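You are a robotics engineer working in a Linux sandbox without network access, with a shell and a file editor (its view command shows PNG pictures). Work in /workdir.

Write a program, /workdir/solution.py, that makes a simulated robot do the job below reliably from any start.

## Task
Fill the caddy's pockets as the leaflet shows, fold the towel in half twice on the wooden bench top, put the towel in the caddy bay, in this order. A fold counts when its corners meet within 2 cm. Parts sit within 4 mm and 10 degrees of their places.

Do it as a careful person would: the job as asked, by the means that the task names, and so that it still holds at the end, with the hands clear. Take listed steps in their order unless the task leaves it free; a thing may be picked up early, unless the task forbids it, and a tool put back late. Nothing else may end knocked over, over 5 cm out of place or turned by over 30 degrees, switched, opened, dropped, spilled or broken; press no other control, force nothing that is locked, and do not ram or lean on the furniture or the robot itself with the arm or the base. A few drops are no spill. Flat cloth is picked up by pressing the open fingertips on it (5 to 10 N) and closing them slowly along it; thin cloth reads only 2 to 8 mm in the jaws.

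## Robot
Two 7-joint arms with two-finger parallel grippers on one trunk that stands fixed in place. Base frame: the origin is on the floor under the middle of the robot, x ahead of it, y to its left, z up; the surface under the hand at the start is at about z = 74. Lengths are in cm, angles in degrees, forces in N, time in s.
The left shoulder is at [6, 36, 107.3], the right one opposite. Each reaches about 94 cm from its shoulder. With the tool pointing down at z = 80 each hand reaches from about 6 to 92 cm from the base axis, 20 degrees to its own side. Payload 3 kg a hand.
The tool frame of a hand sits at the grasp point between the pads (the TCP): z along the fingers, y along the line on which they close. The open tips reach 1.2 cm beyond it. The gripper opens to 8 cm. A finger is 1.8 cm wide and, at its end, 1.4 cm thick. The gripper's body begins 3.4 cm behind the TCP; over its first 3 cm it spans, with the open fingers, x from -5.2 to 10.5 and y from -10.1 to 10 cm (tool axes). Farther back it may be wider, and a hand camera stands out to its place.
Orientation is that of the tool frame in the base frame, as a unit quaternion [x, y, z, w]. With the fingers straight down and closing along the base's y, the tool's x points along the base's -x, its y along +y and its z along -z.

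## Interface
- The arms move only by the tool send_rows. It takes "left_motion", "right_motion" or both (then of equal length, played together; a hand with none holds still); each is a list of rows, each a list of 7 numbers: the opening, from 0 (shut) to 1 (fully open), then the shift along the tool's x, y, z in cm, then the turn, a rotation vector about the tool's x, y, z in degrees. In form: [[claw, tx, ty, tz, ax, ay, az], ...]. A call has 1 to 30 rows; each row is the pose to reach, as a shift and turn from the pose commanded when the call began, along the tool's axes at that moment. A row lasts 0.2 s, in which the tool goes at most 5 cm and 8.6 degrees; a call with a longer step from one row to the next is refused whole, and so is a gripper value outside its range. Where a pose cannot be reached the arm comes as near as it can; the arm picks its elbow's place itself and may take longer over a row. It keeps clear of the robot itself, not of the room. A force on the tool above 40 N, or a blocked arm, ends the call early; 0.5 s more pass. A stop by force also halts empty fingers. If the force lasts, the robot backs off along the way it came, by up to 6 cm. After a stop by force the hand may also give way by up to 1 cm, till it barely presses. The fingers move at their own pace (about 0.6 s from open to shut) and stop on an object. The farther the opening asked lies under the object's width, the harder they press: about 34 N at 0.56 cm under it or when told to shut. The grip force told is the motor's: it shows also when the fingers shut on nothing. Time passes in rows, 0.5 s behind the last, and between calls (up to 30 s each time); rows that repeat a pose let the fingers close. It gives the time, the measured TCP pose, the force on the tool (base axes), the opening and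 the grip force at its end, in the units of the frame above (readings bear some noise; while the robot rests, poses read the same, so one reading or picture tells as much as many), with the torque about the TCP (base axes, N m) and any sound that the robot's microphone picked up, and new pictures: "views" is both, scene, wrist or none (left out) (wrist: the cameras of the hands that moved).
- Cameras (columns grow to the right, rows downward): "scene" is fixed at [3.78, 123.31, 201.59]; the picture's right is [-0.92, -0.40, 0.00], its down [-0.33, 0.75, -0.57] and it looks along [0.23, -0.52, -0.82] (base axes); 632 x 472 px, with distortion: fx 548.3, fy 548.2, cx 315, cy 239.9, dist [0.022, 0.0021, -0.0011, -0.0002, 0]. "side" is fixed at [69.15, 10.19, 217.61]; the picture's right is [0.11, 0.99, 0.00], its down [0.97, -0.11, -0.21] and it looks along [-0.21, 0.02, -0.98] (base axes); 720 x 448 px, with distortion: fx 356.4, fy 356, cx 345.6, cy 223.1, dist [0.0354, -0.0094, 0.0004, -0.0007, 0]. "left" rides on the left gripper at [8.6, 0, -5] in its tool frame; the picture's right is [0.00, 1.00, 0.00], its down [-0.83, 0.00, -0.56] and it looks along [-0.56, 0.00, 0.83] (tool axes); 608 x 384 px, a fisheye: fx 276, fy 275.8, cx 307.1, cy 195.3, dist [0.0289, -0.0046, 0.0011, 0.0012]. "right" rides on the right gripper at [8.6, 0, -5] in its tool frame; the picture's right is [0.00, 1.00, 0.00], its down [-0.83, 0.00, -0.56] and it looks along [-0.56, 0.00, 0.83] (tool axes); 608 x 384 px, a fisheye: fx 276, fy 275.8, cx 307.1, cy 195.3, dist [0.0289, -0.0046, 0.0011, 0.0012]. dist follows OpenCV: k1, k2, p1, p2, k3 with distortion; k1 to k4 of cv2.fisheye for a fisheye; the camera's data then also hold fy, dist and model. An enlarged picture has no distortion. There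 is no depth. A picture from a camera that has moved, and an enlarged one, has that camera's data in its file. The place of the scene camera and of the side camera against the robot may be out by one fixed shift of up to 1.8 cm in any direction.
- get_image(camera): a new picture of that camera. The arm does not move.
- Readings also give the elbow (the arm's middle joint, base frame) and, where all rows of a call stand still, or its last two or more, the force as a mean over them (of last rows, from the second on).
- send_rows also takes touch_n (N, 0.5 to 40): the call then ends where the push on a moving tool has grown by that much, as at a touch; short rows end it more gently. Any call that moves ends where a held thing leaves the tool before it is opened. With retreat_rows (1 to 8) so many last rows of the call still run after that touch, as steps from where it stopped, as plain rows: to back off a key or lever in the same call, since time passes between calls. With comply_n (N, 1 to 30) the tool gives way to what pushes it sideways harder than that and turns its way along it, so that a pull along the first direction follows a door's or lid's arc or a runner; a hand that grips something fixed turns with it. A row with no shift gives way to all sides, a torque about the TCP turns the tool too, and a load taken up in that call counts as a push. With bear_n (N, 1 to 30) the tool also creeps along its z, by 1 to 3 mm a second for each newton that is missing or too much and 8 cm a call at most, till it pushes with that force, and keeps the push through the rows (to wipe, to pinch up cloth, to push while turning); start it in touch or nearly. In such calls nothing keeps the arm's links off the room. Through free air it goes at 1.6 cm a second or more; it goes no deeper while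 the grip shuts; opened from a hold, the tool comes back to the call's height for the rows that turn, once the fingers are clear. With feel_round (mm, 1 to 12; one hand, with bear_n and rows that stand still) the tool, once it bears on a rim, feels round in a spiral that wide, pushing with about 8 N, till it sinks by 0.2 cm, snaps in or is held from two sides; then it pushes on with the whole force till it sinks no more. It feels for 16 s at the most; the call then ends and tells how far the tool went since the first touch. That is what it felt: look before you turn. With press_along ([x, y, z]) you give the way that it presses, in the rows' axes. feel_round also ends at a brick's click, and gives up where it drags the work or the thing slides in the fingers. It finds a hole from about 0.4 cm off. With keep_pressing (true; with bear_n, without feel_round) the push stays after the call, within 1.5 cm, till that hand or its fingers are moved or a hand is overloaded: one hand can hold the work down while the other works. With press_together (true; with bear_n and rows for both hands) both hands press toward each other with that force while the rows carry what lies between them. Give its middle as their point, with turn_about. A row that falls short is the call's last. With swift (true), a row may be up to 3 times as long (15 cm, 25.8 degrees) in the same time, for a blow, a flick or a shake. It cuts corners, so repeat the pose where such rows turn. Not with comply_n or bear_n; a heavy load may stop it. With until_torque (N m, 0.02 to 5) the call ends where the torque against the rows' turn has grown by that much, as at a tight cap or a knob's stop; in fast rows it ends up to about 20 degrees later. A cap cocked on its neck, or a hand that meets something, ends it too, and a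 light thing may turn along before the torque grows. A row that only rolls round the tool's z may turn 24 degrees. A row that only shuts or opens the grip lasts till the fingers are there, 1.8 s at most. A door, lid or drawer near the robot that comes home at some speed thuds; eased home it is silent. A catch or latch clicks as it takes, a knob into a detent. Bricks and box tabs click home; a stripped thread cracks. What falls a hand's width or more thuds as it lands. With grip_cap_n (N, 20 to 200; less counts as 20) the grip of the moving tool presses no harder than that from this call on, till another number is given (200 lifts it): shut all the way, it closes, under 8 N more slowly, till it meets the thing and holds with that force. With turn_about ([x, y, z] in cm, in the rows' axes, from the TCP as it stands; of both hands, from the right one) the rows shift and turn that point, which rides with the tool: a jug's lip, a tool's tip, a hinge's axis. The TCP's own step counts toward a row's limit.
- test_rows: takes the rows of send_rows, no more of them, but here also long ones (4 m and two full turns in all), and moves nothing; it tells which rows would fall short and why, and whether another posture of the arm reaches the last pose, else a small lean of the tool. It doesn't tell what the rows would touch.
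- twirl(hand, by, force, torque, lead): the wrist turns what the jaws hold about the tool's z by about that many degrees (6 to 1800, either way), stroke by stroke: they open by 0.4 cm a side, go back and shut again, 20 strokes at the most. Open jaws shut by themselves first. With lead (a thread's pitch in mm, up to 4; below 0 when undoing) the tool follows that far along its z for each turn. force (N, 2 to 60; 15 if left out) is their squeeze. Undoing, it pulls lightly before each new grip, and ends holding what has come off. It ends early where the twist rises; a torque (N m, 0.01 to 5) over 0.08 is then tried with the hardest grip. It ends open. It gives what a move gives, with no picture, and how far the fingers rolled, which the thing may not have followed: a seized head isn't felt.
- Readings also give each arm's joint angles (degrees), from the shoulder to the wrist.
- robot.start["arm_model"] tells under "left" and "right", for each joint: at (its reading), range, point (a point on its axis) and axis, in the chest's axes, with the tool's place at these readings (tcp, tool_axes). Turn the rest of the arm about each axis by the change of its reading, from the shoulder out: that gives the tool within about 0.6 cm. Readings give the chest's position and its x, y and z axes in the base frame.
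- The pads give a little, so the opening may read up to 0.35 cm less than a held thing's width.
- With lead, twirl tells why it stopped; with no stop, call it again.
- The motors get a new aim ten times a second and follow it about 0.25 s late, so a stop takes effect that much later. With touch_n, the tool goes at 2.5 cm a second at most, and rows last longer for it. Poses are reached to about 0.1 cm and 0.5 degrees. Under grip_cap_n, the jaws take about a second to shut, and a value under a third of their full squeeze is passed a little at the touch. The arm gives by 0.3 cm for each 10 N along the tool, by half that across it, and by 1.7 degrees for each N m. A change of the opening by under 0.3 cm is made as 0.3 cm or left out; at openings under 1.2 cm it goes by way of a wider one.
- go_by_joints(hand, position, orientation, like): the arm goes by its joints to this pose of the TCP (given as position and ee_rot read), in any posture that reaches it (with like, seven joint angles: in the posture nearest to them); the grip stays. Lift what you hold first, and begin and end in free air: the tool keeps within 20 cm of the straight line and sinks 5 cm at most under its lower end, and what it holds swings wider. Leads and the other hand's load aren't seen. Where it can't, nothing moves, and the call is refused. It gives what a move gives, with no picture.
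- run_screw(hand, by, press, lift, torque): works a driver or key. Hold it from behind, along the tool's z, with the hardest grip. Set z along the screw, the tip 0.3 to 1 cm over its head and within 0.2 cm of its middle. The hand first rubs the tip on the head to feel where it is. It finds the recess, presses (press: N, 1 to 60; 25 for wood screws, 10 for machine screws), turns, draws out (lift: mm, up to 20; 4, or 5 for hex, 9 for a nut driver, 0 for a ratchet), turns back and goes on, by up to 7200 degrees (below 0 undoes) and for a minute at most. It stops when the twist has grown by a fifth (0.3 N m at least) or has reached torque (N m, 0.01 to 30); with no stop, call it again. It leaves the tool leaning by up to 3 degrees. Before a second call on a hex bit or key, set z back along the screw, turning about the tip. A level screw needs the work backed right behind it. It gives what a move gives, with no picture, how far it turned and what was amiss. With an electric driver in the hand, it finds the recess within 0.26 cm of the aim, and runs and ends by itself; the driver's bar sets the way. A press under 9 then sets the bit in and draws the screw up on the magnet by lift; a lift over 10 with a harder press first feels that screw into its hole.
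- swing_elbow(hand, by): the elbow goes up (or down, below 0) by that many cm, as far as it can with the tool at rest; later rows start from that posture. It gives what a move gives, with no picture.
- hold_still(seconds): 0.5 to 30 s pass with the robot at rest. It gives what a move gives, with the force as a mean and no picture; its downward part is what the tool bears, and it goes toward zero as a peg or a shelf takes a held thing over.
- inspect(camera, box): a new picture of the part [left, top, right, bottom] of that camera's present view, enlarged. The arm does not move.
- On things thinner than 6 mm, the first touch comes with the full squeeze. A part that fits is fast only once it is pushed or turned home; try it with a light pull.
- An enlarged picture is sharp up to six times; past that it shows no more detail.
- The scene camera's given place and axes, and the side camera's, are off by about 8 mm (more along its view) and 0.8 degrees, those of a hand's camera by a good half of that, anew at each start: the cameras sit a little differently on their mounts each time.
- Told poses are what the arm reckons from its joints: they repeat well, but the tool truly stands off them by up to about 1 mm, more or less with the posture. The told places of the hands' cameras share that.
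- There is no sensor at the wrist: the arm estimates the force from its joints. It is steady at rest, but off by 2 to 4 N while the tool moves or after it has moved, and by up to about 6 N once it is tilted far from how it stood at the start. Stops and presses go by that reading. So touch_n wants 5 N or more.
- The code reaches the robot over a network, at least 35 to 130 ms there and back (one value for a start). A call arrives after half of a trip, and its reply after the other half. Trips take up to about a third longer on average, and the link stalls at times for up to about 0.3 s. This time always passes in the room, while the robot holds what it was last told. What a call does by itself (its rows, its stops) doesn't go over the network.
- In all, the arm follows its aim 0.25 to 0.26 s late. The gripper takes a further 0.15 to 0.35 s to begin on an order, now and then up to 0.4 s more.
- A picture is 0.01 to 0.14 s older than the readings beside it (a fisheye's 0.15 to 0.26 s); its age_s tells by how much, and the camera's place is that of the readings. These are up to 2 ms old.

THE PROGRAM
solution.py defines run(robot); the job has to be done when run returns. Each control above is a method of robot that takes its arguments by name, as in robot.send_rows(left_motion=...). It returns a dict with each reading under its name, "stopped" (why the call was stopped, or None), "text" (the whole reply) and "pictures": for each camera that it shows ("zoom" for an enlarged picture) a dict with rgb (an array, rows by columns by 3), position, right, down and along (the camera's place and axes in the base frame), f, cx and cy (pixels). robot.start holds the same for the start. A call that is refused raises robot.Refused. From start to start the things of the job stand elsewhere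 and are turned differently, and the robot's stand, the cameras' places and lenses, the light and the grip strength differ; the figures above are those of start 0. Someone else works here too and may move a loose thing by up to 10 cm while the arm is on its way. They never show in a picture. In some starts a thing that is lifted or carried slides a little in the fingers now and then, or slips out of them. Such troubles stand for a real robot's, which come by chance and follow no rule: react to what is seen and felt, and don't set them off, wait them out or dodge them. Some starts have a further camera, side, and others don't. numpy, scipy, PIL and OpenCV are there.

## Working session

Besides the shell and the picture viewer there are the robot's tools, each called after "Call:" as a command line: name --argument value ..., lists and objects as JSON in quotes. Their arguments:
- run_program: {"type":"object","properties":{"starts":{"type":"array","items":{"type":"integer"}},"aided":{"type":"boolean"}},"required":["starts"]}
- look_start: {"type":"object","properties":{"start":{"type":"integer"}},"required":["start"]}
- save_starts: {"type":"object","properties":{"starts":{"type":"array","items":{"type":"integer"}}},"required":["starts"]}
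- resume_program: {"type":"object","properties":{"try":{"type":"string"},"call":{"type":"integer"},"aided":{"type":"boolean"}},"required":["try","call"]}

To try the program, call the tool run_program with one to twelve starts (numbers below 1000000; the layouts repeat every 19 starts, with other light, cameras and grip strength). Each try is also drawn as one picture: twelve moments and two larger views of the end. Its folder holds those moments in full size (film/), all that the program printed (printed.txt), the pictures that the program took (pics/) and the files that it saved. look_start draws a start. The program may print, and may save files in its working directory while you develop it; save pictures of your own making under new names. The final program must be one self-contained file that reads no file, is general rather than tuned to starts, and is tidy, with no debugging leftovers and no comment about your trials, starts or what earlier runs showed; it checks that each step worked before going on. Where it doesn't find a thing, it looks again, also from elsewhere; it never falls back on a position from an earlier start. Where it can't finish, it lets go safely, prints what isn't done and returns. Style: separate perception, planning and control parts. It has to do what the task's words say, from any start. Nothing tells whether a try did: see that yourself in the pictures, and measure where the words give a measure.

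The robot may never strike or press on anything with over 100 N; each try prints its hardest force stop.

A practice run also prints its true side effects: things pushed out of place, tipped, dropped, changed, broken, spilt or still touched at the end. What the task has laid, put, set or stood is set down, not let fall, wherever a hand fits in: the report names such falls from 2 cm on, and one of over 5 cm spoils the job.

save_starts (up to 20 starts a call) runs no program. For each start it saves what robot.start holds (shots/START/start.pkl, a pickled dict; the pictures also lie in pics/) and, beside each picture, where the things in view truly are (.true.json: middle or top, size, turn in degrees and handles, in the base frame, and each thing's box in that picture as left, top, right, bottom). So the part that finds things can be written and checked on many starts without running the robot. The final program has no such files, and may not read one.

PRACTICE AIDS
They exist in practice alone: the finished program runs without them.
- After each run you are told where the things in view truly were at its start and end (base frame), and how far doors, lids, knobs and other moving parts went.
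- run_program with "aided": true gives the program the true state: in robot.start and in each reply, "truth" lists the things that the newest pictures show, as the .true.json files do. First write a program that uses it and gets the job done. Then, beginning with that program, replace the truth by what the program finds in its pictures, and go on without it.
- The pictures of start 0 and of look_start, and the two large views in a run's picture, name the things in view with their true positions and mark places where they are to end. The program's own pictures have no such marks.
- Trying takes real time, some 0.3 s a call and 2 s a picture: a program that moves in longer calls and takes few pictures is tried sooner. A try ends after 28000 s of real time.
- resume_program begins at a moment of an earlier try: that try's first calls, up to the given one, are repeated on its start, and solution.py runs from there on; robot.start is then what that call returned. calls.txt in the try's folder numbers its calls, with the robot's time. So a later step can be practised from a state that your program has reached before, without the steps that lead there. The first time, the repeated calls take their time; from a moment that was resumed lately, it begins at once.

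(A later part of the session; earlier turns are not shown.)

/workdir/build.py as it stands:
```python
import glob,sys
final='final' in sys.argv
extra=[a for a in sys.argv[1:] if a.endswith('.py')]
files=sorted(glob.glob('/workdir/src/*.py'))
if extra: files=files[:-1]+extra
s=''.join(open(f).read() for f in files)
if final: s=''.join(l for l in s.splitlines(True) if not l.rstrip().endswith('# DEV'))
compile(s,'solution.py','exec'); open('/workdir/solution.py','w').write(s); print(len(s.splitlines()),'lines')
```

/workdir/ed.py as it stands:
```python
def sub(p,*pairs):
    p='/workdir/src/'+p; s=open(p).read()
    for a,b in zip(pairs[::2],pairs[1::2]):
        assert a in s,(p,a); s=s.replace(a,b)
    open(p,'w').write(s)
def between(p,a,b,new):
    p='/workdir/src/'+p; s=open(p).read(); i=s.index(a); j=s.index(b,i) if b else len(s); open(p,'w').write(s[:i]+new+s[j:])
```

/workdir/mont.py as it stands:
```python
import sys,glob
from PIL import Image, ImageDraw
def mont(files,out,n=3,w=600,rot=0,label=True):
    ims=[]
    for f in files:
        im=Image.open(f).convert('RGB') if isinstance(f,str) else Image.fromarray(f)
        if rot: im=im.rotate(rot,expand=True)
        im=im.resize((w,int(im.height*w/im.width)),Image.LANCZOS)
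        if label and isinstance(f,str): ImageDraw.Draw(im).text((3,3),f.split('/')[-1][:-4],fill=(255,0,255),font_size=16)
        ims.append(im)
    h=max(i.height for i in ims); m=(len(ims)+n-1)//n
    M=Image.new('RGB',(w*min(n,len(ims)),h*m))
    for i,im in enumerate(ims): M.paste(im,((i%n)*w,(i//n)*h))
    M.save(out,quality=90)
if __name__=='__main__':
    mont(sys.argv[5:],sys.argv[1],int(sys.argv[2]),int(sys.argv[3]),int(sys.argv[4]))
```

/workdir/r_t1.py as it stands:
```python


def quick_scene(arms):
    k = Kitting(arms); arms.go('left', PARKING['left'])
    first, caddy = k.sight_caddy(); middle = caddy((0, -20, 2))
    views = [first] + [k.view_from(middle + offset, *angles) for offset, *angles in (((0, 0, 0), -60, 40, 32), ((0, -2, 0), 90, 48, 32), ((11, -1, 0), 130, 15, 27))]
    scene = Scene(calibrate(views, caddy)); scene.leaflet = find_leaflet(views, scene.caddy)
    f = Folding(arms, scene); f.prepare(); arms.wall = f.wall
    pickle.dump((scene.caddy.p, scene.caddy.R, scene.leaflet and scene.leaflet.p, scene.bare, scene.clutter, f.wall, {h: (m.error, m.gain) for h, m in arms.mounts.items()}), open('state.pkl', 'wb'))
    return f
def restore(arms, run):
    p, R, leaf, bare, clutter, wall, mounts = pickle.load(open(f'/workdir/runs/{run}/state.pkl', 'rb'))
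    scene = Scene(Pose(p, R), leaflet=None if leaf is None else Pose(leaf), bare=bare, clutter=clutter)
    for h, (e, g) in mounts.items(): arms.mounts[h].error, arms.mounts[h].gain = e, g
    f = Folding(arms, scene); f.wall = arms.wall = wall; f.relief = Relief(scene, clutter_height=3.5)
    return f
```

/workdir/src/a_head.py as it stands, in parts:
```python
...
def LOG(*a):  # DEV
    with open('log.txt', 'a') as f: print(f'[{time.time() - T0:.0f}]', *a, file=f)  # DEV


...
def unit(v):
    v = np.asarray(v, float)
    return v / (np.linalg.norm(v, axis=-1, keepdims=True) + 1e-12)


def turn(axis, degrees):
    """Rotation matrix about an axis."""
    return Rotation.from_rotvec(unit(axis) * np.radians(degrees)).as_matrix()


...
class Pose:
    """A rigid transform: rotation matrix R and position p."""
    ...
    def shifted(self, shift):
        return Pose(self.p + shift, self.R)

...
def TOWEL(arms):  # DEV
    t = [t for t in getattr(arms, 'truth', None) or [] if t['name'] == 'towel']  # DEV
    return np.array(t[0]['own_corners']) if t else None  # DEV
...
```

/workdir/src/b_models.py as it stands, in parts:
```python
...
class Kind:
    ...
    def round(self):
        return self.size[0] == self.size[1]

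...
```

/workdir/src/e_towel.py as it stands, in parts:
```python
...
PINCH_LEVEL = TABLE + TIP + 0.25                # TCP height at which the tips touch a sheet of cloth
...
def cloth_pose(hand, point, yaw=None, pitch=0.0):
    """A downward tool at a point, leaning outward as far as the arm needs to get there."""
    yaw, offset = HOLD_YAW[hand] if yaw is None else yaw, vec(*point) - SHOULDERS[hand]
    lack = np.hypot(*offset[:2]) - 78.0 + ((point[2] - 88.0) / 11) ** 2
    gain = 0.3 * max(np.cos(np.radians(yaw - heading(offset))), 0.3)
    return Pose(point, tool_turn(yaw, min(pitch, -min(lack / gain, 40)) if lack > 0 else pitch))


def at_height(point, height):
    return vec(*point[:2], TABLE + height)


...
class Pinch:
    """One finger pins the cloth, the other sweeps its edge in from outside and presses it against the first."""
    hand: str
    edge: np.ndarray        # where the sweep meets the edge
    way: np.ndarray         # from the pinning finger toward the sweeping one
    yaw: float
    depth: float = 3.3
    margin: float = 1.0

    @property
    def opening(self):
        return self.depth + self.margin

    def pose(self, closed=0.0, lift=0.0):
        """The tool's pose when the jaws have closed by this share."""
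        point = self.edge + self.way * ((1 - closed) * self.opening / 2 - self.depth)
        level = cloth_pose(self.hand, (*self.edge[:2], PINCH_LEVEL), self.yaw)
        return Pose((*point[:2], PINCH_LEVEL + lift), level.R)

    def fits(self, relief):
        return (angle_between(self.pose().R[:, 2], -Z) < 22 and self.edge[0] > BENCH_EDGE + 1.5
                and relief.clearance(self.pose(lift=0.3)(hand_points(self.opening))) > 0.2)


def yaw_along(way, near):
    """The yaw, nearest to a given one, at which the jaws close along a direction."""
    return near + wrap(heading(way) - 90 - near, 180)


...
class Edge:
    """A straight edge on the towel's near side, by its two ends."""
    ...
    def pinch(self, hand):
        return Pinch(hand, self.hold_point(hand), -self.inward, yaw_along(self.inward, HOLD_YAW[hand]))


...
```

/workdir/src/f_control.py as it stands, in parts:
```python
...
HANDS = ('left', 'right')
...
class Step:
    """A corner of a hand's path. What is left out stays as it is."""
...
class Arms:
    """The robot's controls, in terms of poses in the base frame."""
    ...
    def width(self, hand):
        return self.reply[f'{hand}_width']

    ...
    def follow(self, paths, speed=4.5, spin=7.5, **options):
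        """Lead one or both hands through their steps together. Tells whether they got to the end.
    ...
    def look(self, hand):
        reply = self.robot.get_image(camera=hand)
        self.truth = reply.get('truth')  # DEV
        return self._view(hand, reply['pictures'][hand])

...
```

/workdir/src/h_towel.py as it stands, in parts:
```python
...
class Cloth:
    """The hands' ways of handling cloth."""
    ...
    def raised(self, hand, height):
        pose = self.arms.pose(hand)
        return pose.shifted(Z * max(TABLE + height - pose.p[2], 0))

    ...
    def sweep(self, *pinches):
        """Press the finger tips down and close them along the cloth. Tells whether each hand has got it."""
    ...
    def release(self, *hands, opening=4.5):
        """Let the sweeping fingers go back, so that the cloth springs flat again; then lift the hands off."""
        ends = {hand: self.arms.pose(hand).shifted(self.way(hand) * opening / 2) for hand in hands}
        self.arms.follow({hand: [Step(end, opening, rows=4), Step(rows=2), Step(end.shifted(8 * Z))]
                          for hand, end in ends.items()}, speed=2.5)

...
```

View /workdir/v/m.png

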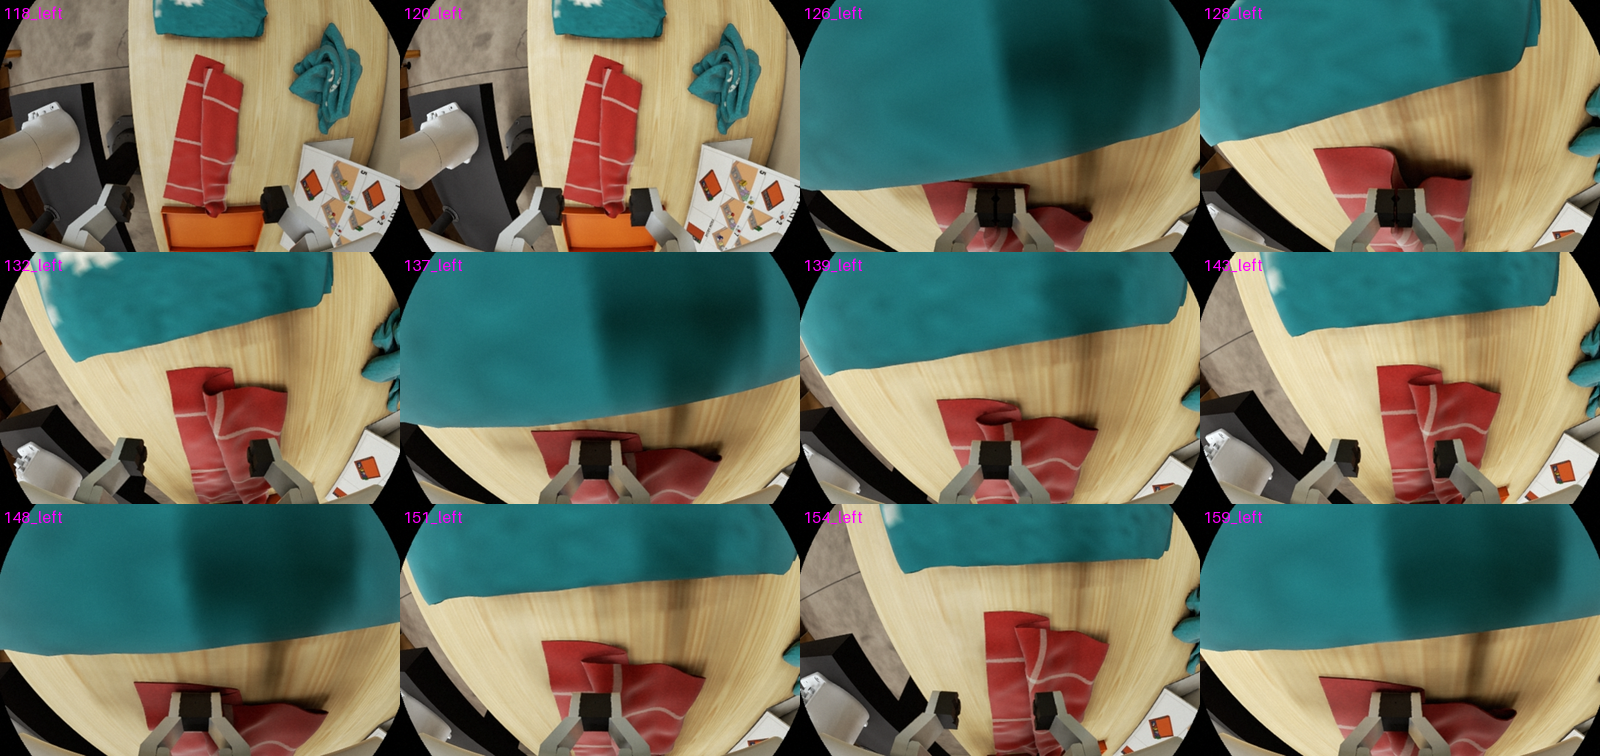

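```bash
cd /workdir; sed -n 40,60p runs/011_start1/calls.txt | tr '\n' ';'; grep -n "" runs/011_start1/log.txt | sed -n '28,45p' | cut -c1-150
python - <<'E'
from ed import *
sub('e_towel.py','''    margin: float = 1.0
''','''    margin: float = 1.0
    step: float = 0.0       # the pinning finger stands this much higher than the other
''','''        return Pose((*point[:2], PINCH_LEVEL + lift), level.R)''','''        roll = turn(np.cross(Z, self.way), np.degrees(self.step / (self.opening + 1)))
        return Pose((*point[:2], PINCH_LEVEL + lift), roll @ level.R)''')
E
cat > r_t3.py <<'E'
def run(robot):
    arms = Arms(robot); cloth = Cloth(arms); arms.openings = {h: 0.0 for h in HANDS}
    LOG('begin', arms.pose('left'), arms.pose('right'))
    arms.follow({h: [Step(cloth_pose(h, (x, y, z))) for x, z in ((55, 83), (61, 78))] for h, y in (('right', 28.5), ('left', 63.8))}, speed=1.5)
    arms.follow({h: [Step(opening=4), Step(rows=2), Step(cloth.raised(h, 12))] for h in HANDS})
    rng = np.random.default_rng(1)
    V = [(d, s, b) for d in (3.3, 4.4, 5.6) for s, b in ((0, 0), (.2, 0), (.2, 1), (0, 1))]
    trials = [V[i] for _ in range(2) for i in rng.permutation(len(V))]
    arms.look('left'); C = TOWEL(arms); LOG(C.tolist())
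    I = (2, 1)
    for n, (d, s, b) in enumerate(trials):
        e = Edge(at_height(C[I[0]], .15), at_height(C[I[1]], .15)); P = [replace(e.pinch(h), depth=d, step=s) for h in HANDS]
        if b:
            w = unit(e.along - e.inward); P[0] = Pinch('left', e.left, w, yaw_along(w, -135), d, step=s)
        arms.follow({p.hand: [Step(p.pose(lift=7), p.opening)] for p in P})
        cloth.sweep(*P); w0 = [arms.width(h) for h in HANDS]
        arms.follow({h: [Step(arms.pose(h).shifted(4 * Z + .5 * e.inward))] for h in HANDS}, speed=2); w1 = [arms.width(h) for h in HANDS]
        arms.look('left'); D = TOWEL(arms); rel = [D[i] - arms.pose(h).p for i, h in zip(I, HANDS)]
        arms.follow({p.hand: [Step(p.pose(closed=1, lift=.7))] for p in P}, speed=2)
        cloth.release(*HANDS, opening=d + 1.2)
        arms.look('left'); E = TOWEL(arms); G = E
        if max(np.linalg.norm(E[i] - C[i]) for i in I) > .7:
            Q = [replace(p, depth=d + 2, margin=5.5 - d, step=0) for p in P]
            arms.follow({p.hand: [Step(p.pose(1, 3), .3), Step(p.pose(1, 1))] for p in Q}, speed=2.5)
            arms.follow({p.hand: [Step(p.pose(1, 0))] for p in Q}, speed=.6)
            arms.follow({p.hand: [Step(rows=2), Step(p.pose(0), p.opening, rows=8)] for p in Q}, bear_n=5)
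            arms.follow({h: [Step(cloth.raised(h, 9))] for h in HANDS})
            arms.look('left'); G = TOWEL(arms)
        F = np.array([e.inward, e.along, Z])
        LOG('T', d, s, b, *[f'| {h[0]} z0 {C[i][2]} w {w1[k]} rel {(F @ rel[k]).round(1)} moved {(F @ (E[i] - C[i])).round(1)} ironed {(F @ (G[i] - C[i])).round(1)}' for k, (i, h) in enumerate(zip(I, HANDS))], round(np.linalg.norm(G[1] - G[2]), 1))
        C = G
E
cat r_t1.py r_t3.py > r_run.py; python build.py r_run.py
```

```text
40 80.6 s send_rows;41 80.8 s get_image;42 83.7 s send_rows;43 85.6 s send_rows;44 86.9 s send_rows;45 89.7 s send_rows;46 89.8 s get_image;47 94.3 s send_rows;48 94.4 s get_image;49 97.7 s send_rows;50 97.8 s get_image;51 99.9 s send_rows;52 100.1 s get_image;53 101.5 s send_rows;54 101.7 s get_image;55 104.1 s send_rows;56 106.4 s send_rows;57 109.3 s send_rows;58 109.4 s get_image;28:[151]  101.5  l [39.15, 61.9, 76.54] F[0.6, -8.0, 2.9] w0.25 g37.7 r [40.8, 25.67, 76.65] F[1.1, 7.3, 0.8] w0.25 g35.2
29:[152] towel [[40.8, 24.6, 75.5], [37.5, 24.1, 74.1], [35.4, 63.5, 74.1], [39.1, 62.8, 76.6]] 0.49 77.0
30:[159]  104.1  l [36.9, 62.17, 76.57] F[-1.0, -1.9, 1.2] w4.55 g0.0 r [38.75, 25.33, 76.48] F[0.4, -2.5, 1.3] w4.5 g0.1
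31:[162]  106.4  l [36.97, 62.22, 84.54] F[-0.7, 0.5, 1.4] w4.55 g0.1 r [38.65, 25.35, 84.48] F[-0.3, -0.6, 0.0] w4.5 g0.0
32:[164]  109.3  l [44.04, 45.04, 107.99] F[-1.8, -0.2, 1.8] w8.0 g0.0 r [38.03, 4.91, 100.03] F[-0.3, -0.7, 0.2] w8.0 g0.1
33:[166] towel [[38.8, 24.3, 74.3], [37.3, 23.7, 74.1], [35.6, 63.2, 74.1], [36.2, 61.6, 75.4]] 0.49 76.2
2222 lines
```

Call:
resume_program --try "011_start1" --call 49 --aided true

```text
start 1: the program ran to its end; ended at 479 s after 272 calls; force stops 18, the hardest at 49 N; side effects: shop towel on the floor; picture: runs/037_start1/film.png
truly, at the start (base frame, cm): spare servo middle [42.7, -13.2, 77.2], turned -90.0 degrees; grease pot middle [53.1, -13.2, 77.6], turned -90.0 degrees; fuse case middle [33.2, -6.3, 75.1], turned 42.0 degrees; spare motor middle [47.6, -10.3, 78.5], turned -105.0 degrees; purple cell middle [62.9, -11.0, 78.6], turned -90.0 degrees; purple cell middle [62.9, -15.4, 78.6], turned -90.0 degrees; battery pack middle [58.0, -13.2, 78.7], turned -90.0 degrees; towel middle [54.8, 45.4, 75.9], its own corners [[59.0, 45.1, 74.1], [61.9, 56.2, 74.1], [54.7, 58.2, 74.1], [41.8, 39.1, 74.1]], 31% lying open; wooden bench top top [67.5, 37.0, 74.0], turned 90.0 degrees; caddy bay top [50.5, 13.0, 74.6], turned -90.0 degrees; spares board middle [50.5, -13.2, 75.2], turned -90.0 degrees; pit caddy middle [50.5, 9.0, 75.5], turned -90.0 degrees; pit kit leaflet middle [79.9, 22.0, 87.3], turned -86.0 degrees
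truly, at the end (base frame, cm): spare servo middle [42.7, -13.2, 77.2], turned -90.0 degrees; grease pot middle [53.1, -13.2, 77.6], turned -90.0 degrees; fuse case middle [33.2, -6.3, 75.1], turned 42.0 degrees; spare motor middle [47.6, -10.3, 78.5], turned -105.0 degrees; purple cell middle [62.9, -11.0, 78.6], turned -90.0 degrees; purple cell middle [62.9, -15.4, 78.6], turned -90.0 degrees; battery pack middle [58.0, -13.2, 78.7], turned -90.0 degrees; wooden bench top top [67.5, 37.0, 74.0], turned 90.0 degrees; caddy bay top [50.5, 13.0, 74.6], turned -90.0 degrees; folded team t-shirt middle [50.5, 78.8, 75.0], turned -90.0 degrees; folded team t-shirt middle [50.7, 79.3, 77.1], turned -85.0 degrees; pit caddy middle [50.5, 9.0, 75.5], turned -90.0 degrees; pit kit leaflet middle [79.9, 22.0, 87.3], turned -86.0 degrees
```

```bash
cd /workdir; grep -v "sweep" runs/037_start1/log.txt | cut -c1-230
```

```text
[263] begin <[49.94 60.36 86.08] yaw 89.9 z [-0. -0. -1.]> <[49.95 27.   86.  ] yaw -90.0 z [ 0.  0. -1.]>
[279] [[61.3, 26.6, 75.2], [39.6, 27.2, 74.1], [40.4, 66.7, 74.1], [58.8, 63.1, 74.5]]
[324] T 5.6 0 0 | l z0 74.1 w 0.25 rel [ 0.   0.9 -1.3] moved [ 1.5 -0.1  0. ] ironed [-3.3 -0.4  0. ] | r z0 74.1 w 0.28 rel [-0.9 -0.8 -2.8] moved [0.7 0.4 0.1] ironed [-3.8  0.7  0. ] 38.4
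[375] T 5.6 0 1 | l z0 74.1 w 0.23 rel [-0.4 -0.3 -0. ] moved [ 0.5 -0.1  0. ] ironed [-2.4  1.8  0. ] | r z0 74.1 w 0.25 rel [-0.7 -1.2 -2.7] moved [1.1 0.1 0. ] ironed [-2.4  1.4  0. ] 38.8
[422] T 4.4 0 0 | l z0 74.1 w 0.28 rel [-0.   0.9 -1.2] moved [ 1.6 -0.2  0. ] ironed [-3.7  0.1  0. ] | r z0 74.1 w 0.3 rel [-0.1 -1.  -0.9] moved [ 0.4 -0.1  0.2] ironed [-3.4  0.6 -3.7] 38.5
[428]    SHORT [[5.08, 0.29], [2.84, 0.44]] [<[32.27 67.26 76.85] yaw 43.4 z [-0. -0. -1.]>, <[31.73 31.35 76.85] yaw -91.6 z [ 0.  0. -1.]>] time_s: 168.5 | left_position: [32.31, 67.24, 81.93] | left_ee_rot: [0.929, 0.371, -0.00
[442] T 4.4 0 1 | l z0 74.1 w 5.4 rel [ -1.7   1.2 -11.8] moved [0. 0. 0.] ironed [0. 0. 0.] | r z0 70.4 w 5.38 rel [ -2.   -1.2 -13.2] moved [0.1 0.  0.1] ironed [0.1 0.  0.1] 38.5
[495] T 4.4 0.2 0 | l z0 74.1 w 0.25 rel [ 0.   1.  -1.1] moved [1.5 0.4 0. ] ironed [-1.6  0.2 -2. ] | r z0 70.5 w 0.25 rel [-3.3 -1.8 -5. ] moved [-0.4  0.5 -0.8] ironed [ 0.2  0.2 -3.7] 38.7
[526] T 3.3 0 0 | l z0 72.1 w 0.0 rel [-4.   1.1 -7.2] moved [-0.3 -0.1 -0.1] ironed [-0.3 -0.1 -0.1] | r z0 66.8 w 0.0 rel [ -3.8  -1.3 -11.6] moved [ 0.1 -0.   0.5] ironed [ 0.1 -0.   0.5] 38.5
[573] T 3.3 0.2 0 | l z0 72.0 w 0.0 rel [-3.   0.6 -8.4] moved [-0.1 -0.4 -0.7] ironed [ 0.6  0.3 -2.4] | r z0 67.3 w 0.25 rel [-4.1 -2.6 -6.1] moved [ 0.2  0.1 -0.3] ironed [ 0.2  0.7 -4.8] 38.5
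[633] T 5.6 0.2 0 | l z0 69.6 w 0.25 rel [-2.3  1.  -5.2] moved [-0.1 -0.5 -0.1] ironed [-0.  -1.1 -2.4] | r z0 62.5 w 0.23 rel [-6.9 -1.8 -9.8] moved [ 0.2 -1.5  3.2] ironed [-0.4 -0.3 -1.7] 37.6
[693] T 3.3 0.2 1 | l z0 67.2 w 0.0 rel [ -2.5   0.8 -12.2] moved [-0.1 -1.   0. ] ironed [  0.    1.4 -16.7] | r z0 60.8 w 0.17 rel [ -3.1  -4.5 -13.3] moved [ 0.2 -0.5 -0.7] ironed [  0.6   3.1 -26.4] 38.8
[705]    274.4 stopped in row 7 (right hand): the force on the tool passed  l [31.01 67.86 75.21] F[-11.6   9.    0.7] w3.02 r [32.69 35.21 75.15] F[-0.2 -5.4  7.6] w4.85 [[3.81, 2.15], [3.69, 0.55]]
[706]    275.6 stopped in row 1 (left hand): the force on the tool passed i l [30.52 68.26 75.25] F[-15.78   9.62   3.14] w1.25 r [31.01 35.15 75.19] F[-0.93 -1.21  3.63] w1.18 [[0.63, 0.49], [1.68, 0.87]]
[708]    276.6 stopped in row 3 (right hand): the force on the tool passed  l [30.64 68.41 76.33] F[-0.3 -0.9  4.7] w0.0 r [31.   35.14 75.61] F[-0.3 -1.6  3.5] w0.4 [[2.95, 0.19], [3.62, 0.4]]
[724]    285.7 stopped in row 7 (right hand): the force on the tool passed  l [34.02 65.08 75.22] F[-3.9 -3.1 15. ] w4.75 r [36.81 35.34 75.22] F[-0.2 -3.8  3.5] w4.75 [[2.06, 0.19], [2.21, 0.36]]
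[727] T 5.6 0.2 1 | l z0 50.5 w 0.0 rel [ -1.8  -1.4 -75.7] moved [ -1.   -2.2 -49.9] ironed [ -1.   -2.2 -49.9] | r z0 34.4 w 0.4 rel [  5.1   2.  -74.8] moved [  5.3   3.3 -33.6] ironed [  5.3   3.3 -33.6] 30.5
[735]    294.1 stopped in row 9 (left hand): the force on the tool passed i l [30.71 65.83 75.25] F[1.1 0.9 2.8] w2.08 r [39.15 39.19 75.46] F[ 0.9 -1.   2.1] w0.82 [[2.25, 1.3], [0.9, 0.27]]
[746] T 4.4 0.2 1 | l z0 0.6 w 0.0 rel [ -2.1   1.8 -78.6] moved [0. 0. 0.] ironed [0. 0. 0.] | r z0 0.8 w 0.0 rel [ -3.9  -1.1 -78.6] moved [0. 0. 0.] ironed [0. 0. 0.] 30.5
[755]    307.1 stopped in row 6 (left hand): the force on the tool passed i l [30.06 66.23 75.24] F[1.9 0.7 0.7] w3.42 r [37.22 38.78 75.39] F[-0.1 -1.7  3.7] w2.42 [[1.92, 0.12], [1.77, 0.23]]
[767] T 3.3 0 1 | l z0 0.6 w 0.0 rel [ -1.4   1.  -78.6] moved [0. 0. 0.] ironed [0. 0. 0.] | r z0 0.8 w 0.0 rel [ -2.   -1.2 -78.6] moved [0. 0. 0.] ironed [0. 0. 0.] 30.5
[777]    321.3 stopped in row 10 (left hand): the force on the tool passed  l [31.23 66.25 75.29] F[-1.1  1.9  1.7] w1.65 r [38.3  39.02 75.42] F[1.1 0.2 2.4] w0.0 [[1.22, 0.57], [0.67, 0.59]]
[788] T 3.3 0.2 0 | l z0 0.6 w 0.0 rel [ -2.1   1.3 -78.5] moved [0. 0. 0.] ironed [0. 0. 0.] | r z0 0.8 w 0.0 rel [ -3.1  -1.2 -78.6] moved [0. 0. 0.] ironed [0. 0. 0.] 30.5
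[794]    335.1 stopped in row 6 (left hand): the force on the tool passed i l [29.97 66.34 75.22] F[-0.2  0.   3.4] w3.48 r [37.09 38.78 75.41] F[-0.2 -0.8  1.4] w2.4 [[2.06, 0.46], [1.9, 0.19]]
[806] T 3.3 0 1 | l z0 0.6 w 0.0 rel [ -1.3   0.9 -78.6] moved [0. 0. 0.] ironed [0. 0. 0.] | r z0 0.8 w 0.0 rel [ -1.9  -1.2 -78.5] moved [0. 0. 0.] ironed [0. 0. 0.] 30.5
[812]    348.9 stopped in row 10 (left hand): the force on the tool passed  l [31.26 65.54 75.28] F[0.9 1.6 0.5] w2.08 r [39.18 39.24 75.47] F[-0.1 -0.4  1.7] w0.0 [[1.63, 1.03], [0.86, 0.7]]
[824] T 4.4 0.2 1 | l z0 0.6 w 0.0 rel [ -2.    1.6 -78.6] moved [0. 0. 0.] ironed [0. 0. 0.] | r z0 0.8 w 0.0 rel [ -4.   -1.2 -78.6] moved [0. 0. 0.] ironed [0. 0. 0.] 30.5
[835]    363.1 stopped in row 8 (left hand): the force on the tool passed i l [31.3  66.35 75.22] F[-1.3 -0.7  4. ] w1.23 r [37.84 38.99 75.38] F[-0.1  0.   1.2] w1.2 [[1.14, 0.05], [1.12, 0.55]]
[846] T 3.3 0 0 | l z0 0.6 w 0.0 rel [ -2.7   1.2 -78.6] moved [0. 0. 0.] ironed [0. 0. 0.] | r z0 0.8 w 0.0 rel [ -2.6  -1.2 -78.6] moved [0. 0. 0.] ironed [0. 0. 0.] 30.5
[853]    376.6 stopped in row 8 (left hand): the force on the tool passed i l [31.35 65.41 75.25] F[ 0.3 -0.6  2.3] w2.25 r [38.4  39.18 75.4 ] F[0.2 0.2 2.8] w1.5 [[1.5, 0.26], [1.63, 0.22]]
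[866] T 4.4 0 1 | l z0 0.6 w 0.0 rel [ -2.5   2.  -78.5] moved [0. 0. 0.] ironed [0. 0. 0.] | r z0 0.8 w 0.0 rel [ -3.3  -1.2 -78.5] moved [0. 0. 0.] ironed [0. 0. 0.] 30.5
[873]    391.5 stopped in row 7 (left hand): the force on the tool passed i l [31.7  66.34 75.24] F[ 1.2 -0.9  2.3] w2.67 r [38.23 39.   75.4 ] F[ 0.3 -1.6  2.3] w2.35 [[1.84, 0.05], [1.84, 0.22]]
[883] T 4.4 0 0 | l z0 0.6 w 0.0 rel [ -3.    1.3 -78.6] moved [0. 0. 0.] ironed [0. 0. 0.] | r z0 0.8 w 0.0 rel [ -3.1  -1.2 -78.6] moved [0. 0. 0.] ironed [0. 0. 0.] 30.5
[890]    404.6 stopped in row 8 (left hand): the force on the tool passed i l [31.28 66.4  75.26] F[0.4 1.7 3. ] w2.4 r [38.69 39.17 75.46] F[ 1.1 -1.2  1.9] w1.6 [[2.23, 0.71], [1.35, 0.26]]
[899] T 4.4 0.2 0 | l z0 0.6 w 0.0 rel [ -2.8   1.1 -78.6] moved [0. 0. 0.] ironed [0. 0. 0.] | r z0 0.8 w 0.0 rel [ -3.5  -1.2 -78.6] moved [0. 0. 0.] ironed [0. 0. 0.] 30.5
[904]    418.0 stopped in row 7 (left hand): the force on the tool passed i l [32.27 66.69 75.25] F[-0.4  0.4  1.3] w3.77 r [38.85 39.25 75.4 ] F[ 0.5 -1.   2.9] w2.83 [[2.41, 0.17], [2.38, 0.2]]
[914] T 5.6 0 0 | l z0 0.6 w 0.0 rel [ -3.7   1.1 -78.6] moved [0. 0. 0.] ironed [0. 0. 0.] | r z0 0.8 w 0.0 rel [ -3.7  -1.3 -78.5] moved [0. 0. 0.] ironed [0. 0. 0.] 30.5
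[920]    431.7 stopped in row 9 (left hand): the force on the tool passed i l [32.1  66.56 75.27] F[2.8 0.1 3.1] w3.62 r [39.84 39.36 75.44] F[-0.7 -3.8  4.9] w0.88 [[2.6, 0.75], [1.39, 0.33]]
[930] T 5.6 0.2 0 | l z0 0.6 w 0.0 rel [ -3.4   1.2 -78.6] moved [0. 0. 0.] ironed [0. 0. 0.] | r z0 0.8 w 0.0 rel [ -4.7  -1.2 -78.6] moved [0. 0. 0.] ironed [0. 0. 0.] 30.5
[938]    446.2 stopped in row 11 (left hand): the force on the tool passed  l [30.99 65.62 75.28] F[1.1 1.7 2.3] w0.5 r [38.7  39.08 75.45] F[ 0.7 -0.9  1.7] w0.0 [[0.82, 0.83], [0.28, 0.24]]
[946] T 3.3 0.2 1 | l z0 0.6 w 0.0 rel [ -2.2   1.8 -78.7] moved [0. 0. 0.] ironed [0. 0. 0.] | r z0 0.8 w 0.0 rel [ -3.4  -1.1 -78.6] moved [0. 0. 0.] ironed [0. 0. 0.] 30.5
[952]    459.1 stopped in row 7 (left hand): the force on the tool passed i l [31.55 65.25 75.21] F[0.1 0.1 2.9] w3.8 r [38.72 39.19 75.38] F[0.2 0.4 3.2] w2.85 [[2.44, 0.17], [2.52, 0.15]]
[961] T 5.6 0 1 | l z0 0.6 w 0.0 rel [ -2.7   2.3 -78.5] moved [0. 0. 0.] ironed [0. 0. 0.] | r z0 0.8 w 0.0 rel [ -3.6  -1.2 -78.5] moved [0. 0. 0.] ironed [0. 0. 0.] 30.5
[967]    472.3 stopped in row 9 (left hand): the force on the tool passed i l [31.31 65.51 75.25] F[-0.3  0.8  0.7] w3.4 r [39.78 39.26 75.46] F[-0.3 -1.2  1.2] w1.02 [[2.77, 1.53], [1.48, 0.53]]
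[976] T 5.6 0.2 1 | l z0 0.6 w 0.0 rel [ -2.4   2.  -78.6] moved [0. 0. 0.] ironed [0. 0. 0.] | r z0 0.8 w 0.0 rel [ -4.6  -1.1 -78.7] moved [0. 0. 0.] ironed [0. 0. 0.] 30.5
```

```bash
cd /workdir; python - <<'E'
import glob
from PIL import Image
import numpy as np
from mont import mont
F=[f for f in sorted(glob.glob('runs/037_start1/pics/*left.png'))]
print([f.split('/')[-1][:3] for f in F][:30])
F=F[-70:]; 
import re
F=[f for f in sorted(glob.glob('runs/037_start1/pics/*left.png'))]
t=open('runs/037_start1/calls.txt').read().split('\n'); print(t[48:54])
k=len([l for l in t[:49] if 'get_image' in l])
ims=[np.array(Image.open(f).convert('RGB').crop((154,140,454,384))) for f in F[-72:][:0]]
G=[f for f in F if int(f.split('/')[-1][:3])>=62][:12]
mont([np.array(Image.open(f).convert('RGB').crop((134,120,474,384))) for f in G],'v/m.png',4,400); print([f[-12:] for f in G])
E
```

```text
['064', '067', '075', '079', '085', '092', '095', '101', '108', '112', '117', '122', '126', '133', '136', '142', '148', '152', '158', '162', '167', '174', '177', '183', '190', '193', '198', '206', '209', '215']
['49 97.7 s send_rows', '50 100.6 s send_rows', '51 102.8 s send_rows', '52 102.9 s get_image', '53 105.3 s send_rows', '54 107.3 s send_rows']
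['064_left.png', '067_left.png', '075_left.png', '079_left.png', '085_left.png', '092_left.png', '095_left.png', '101_left.png', '108_left.png', '112_left.png', '117_left.png', '122_left.png']
```

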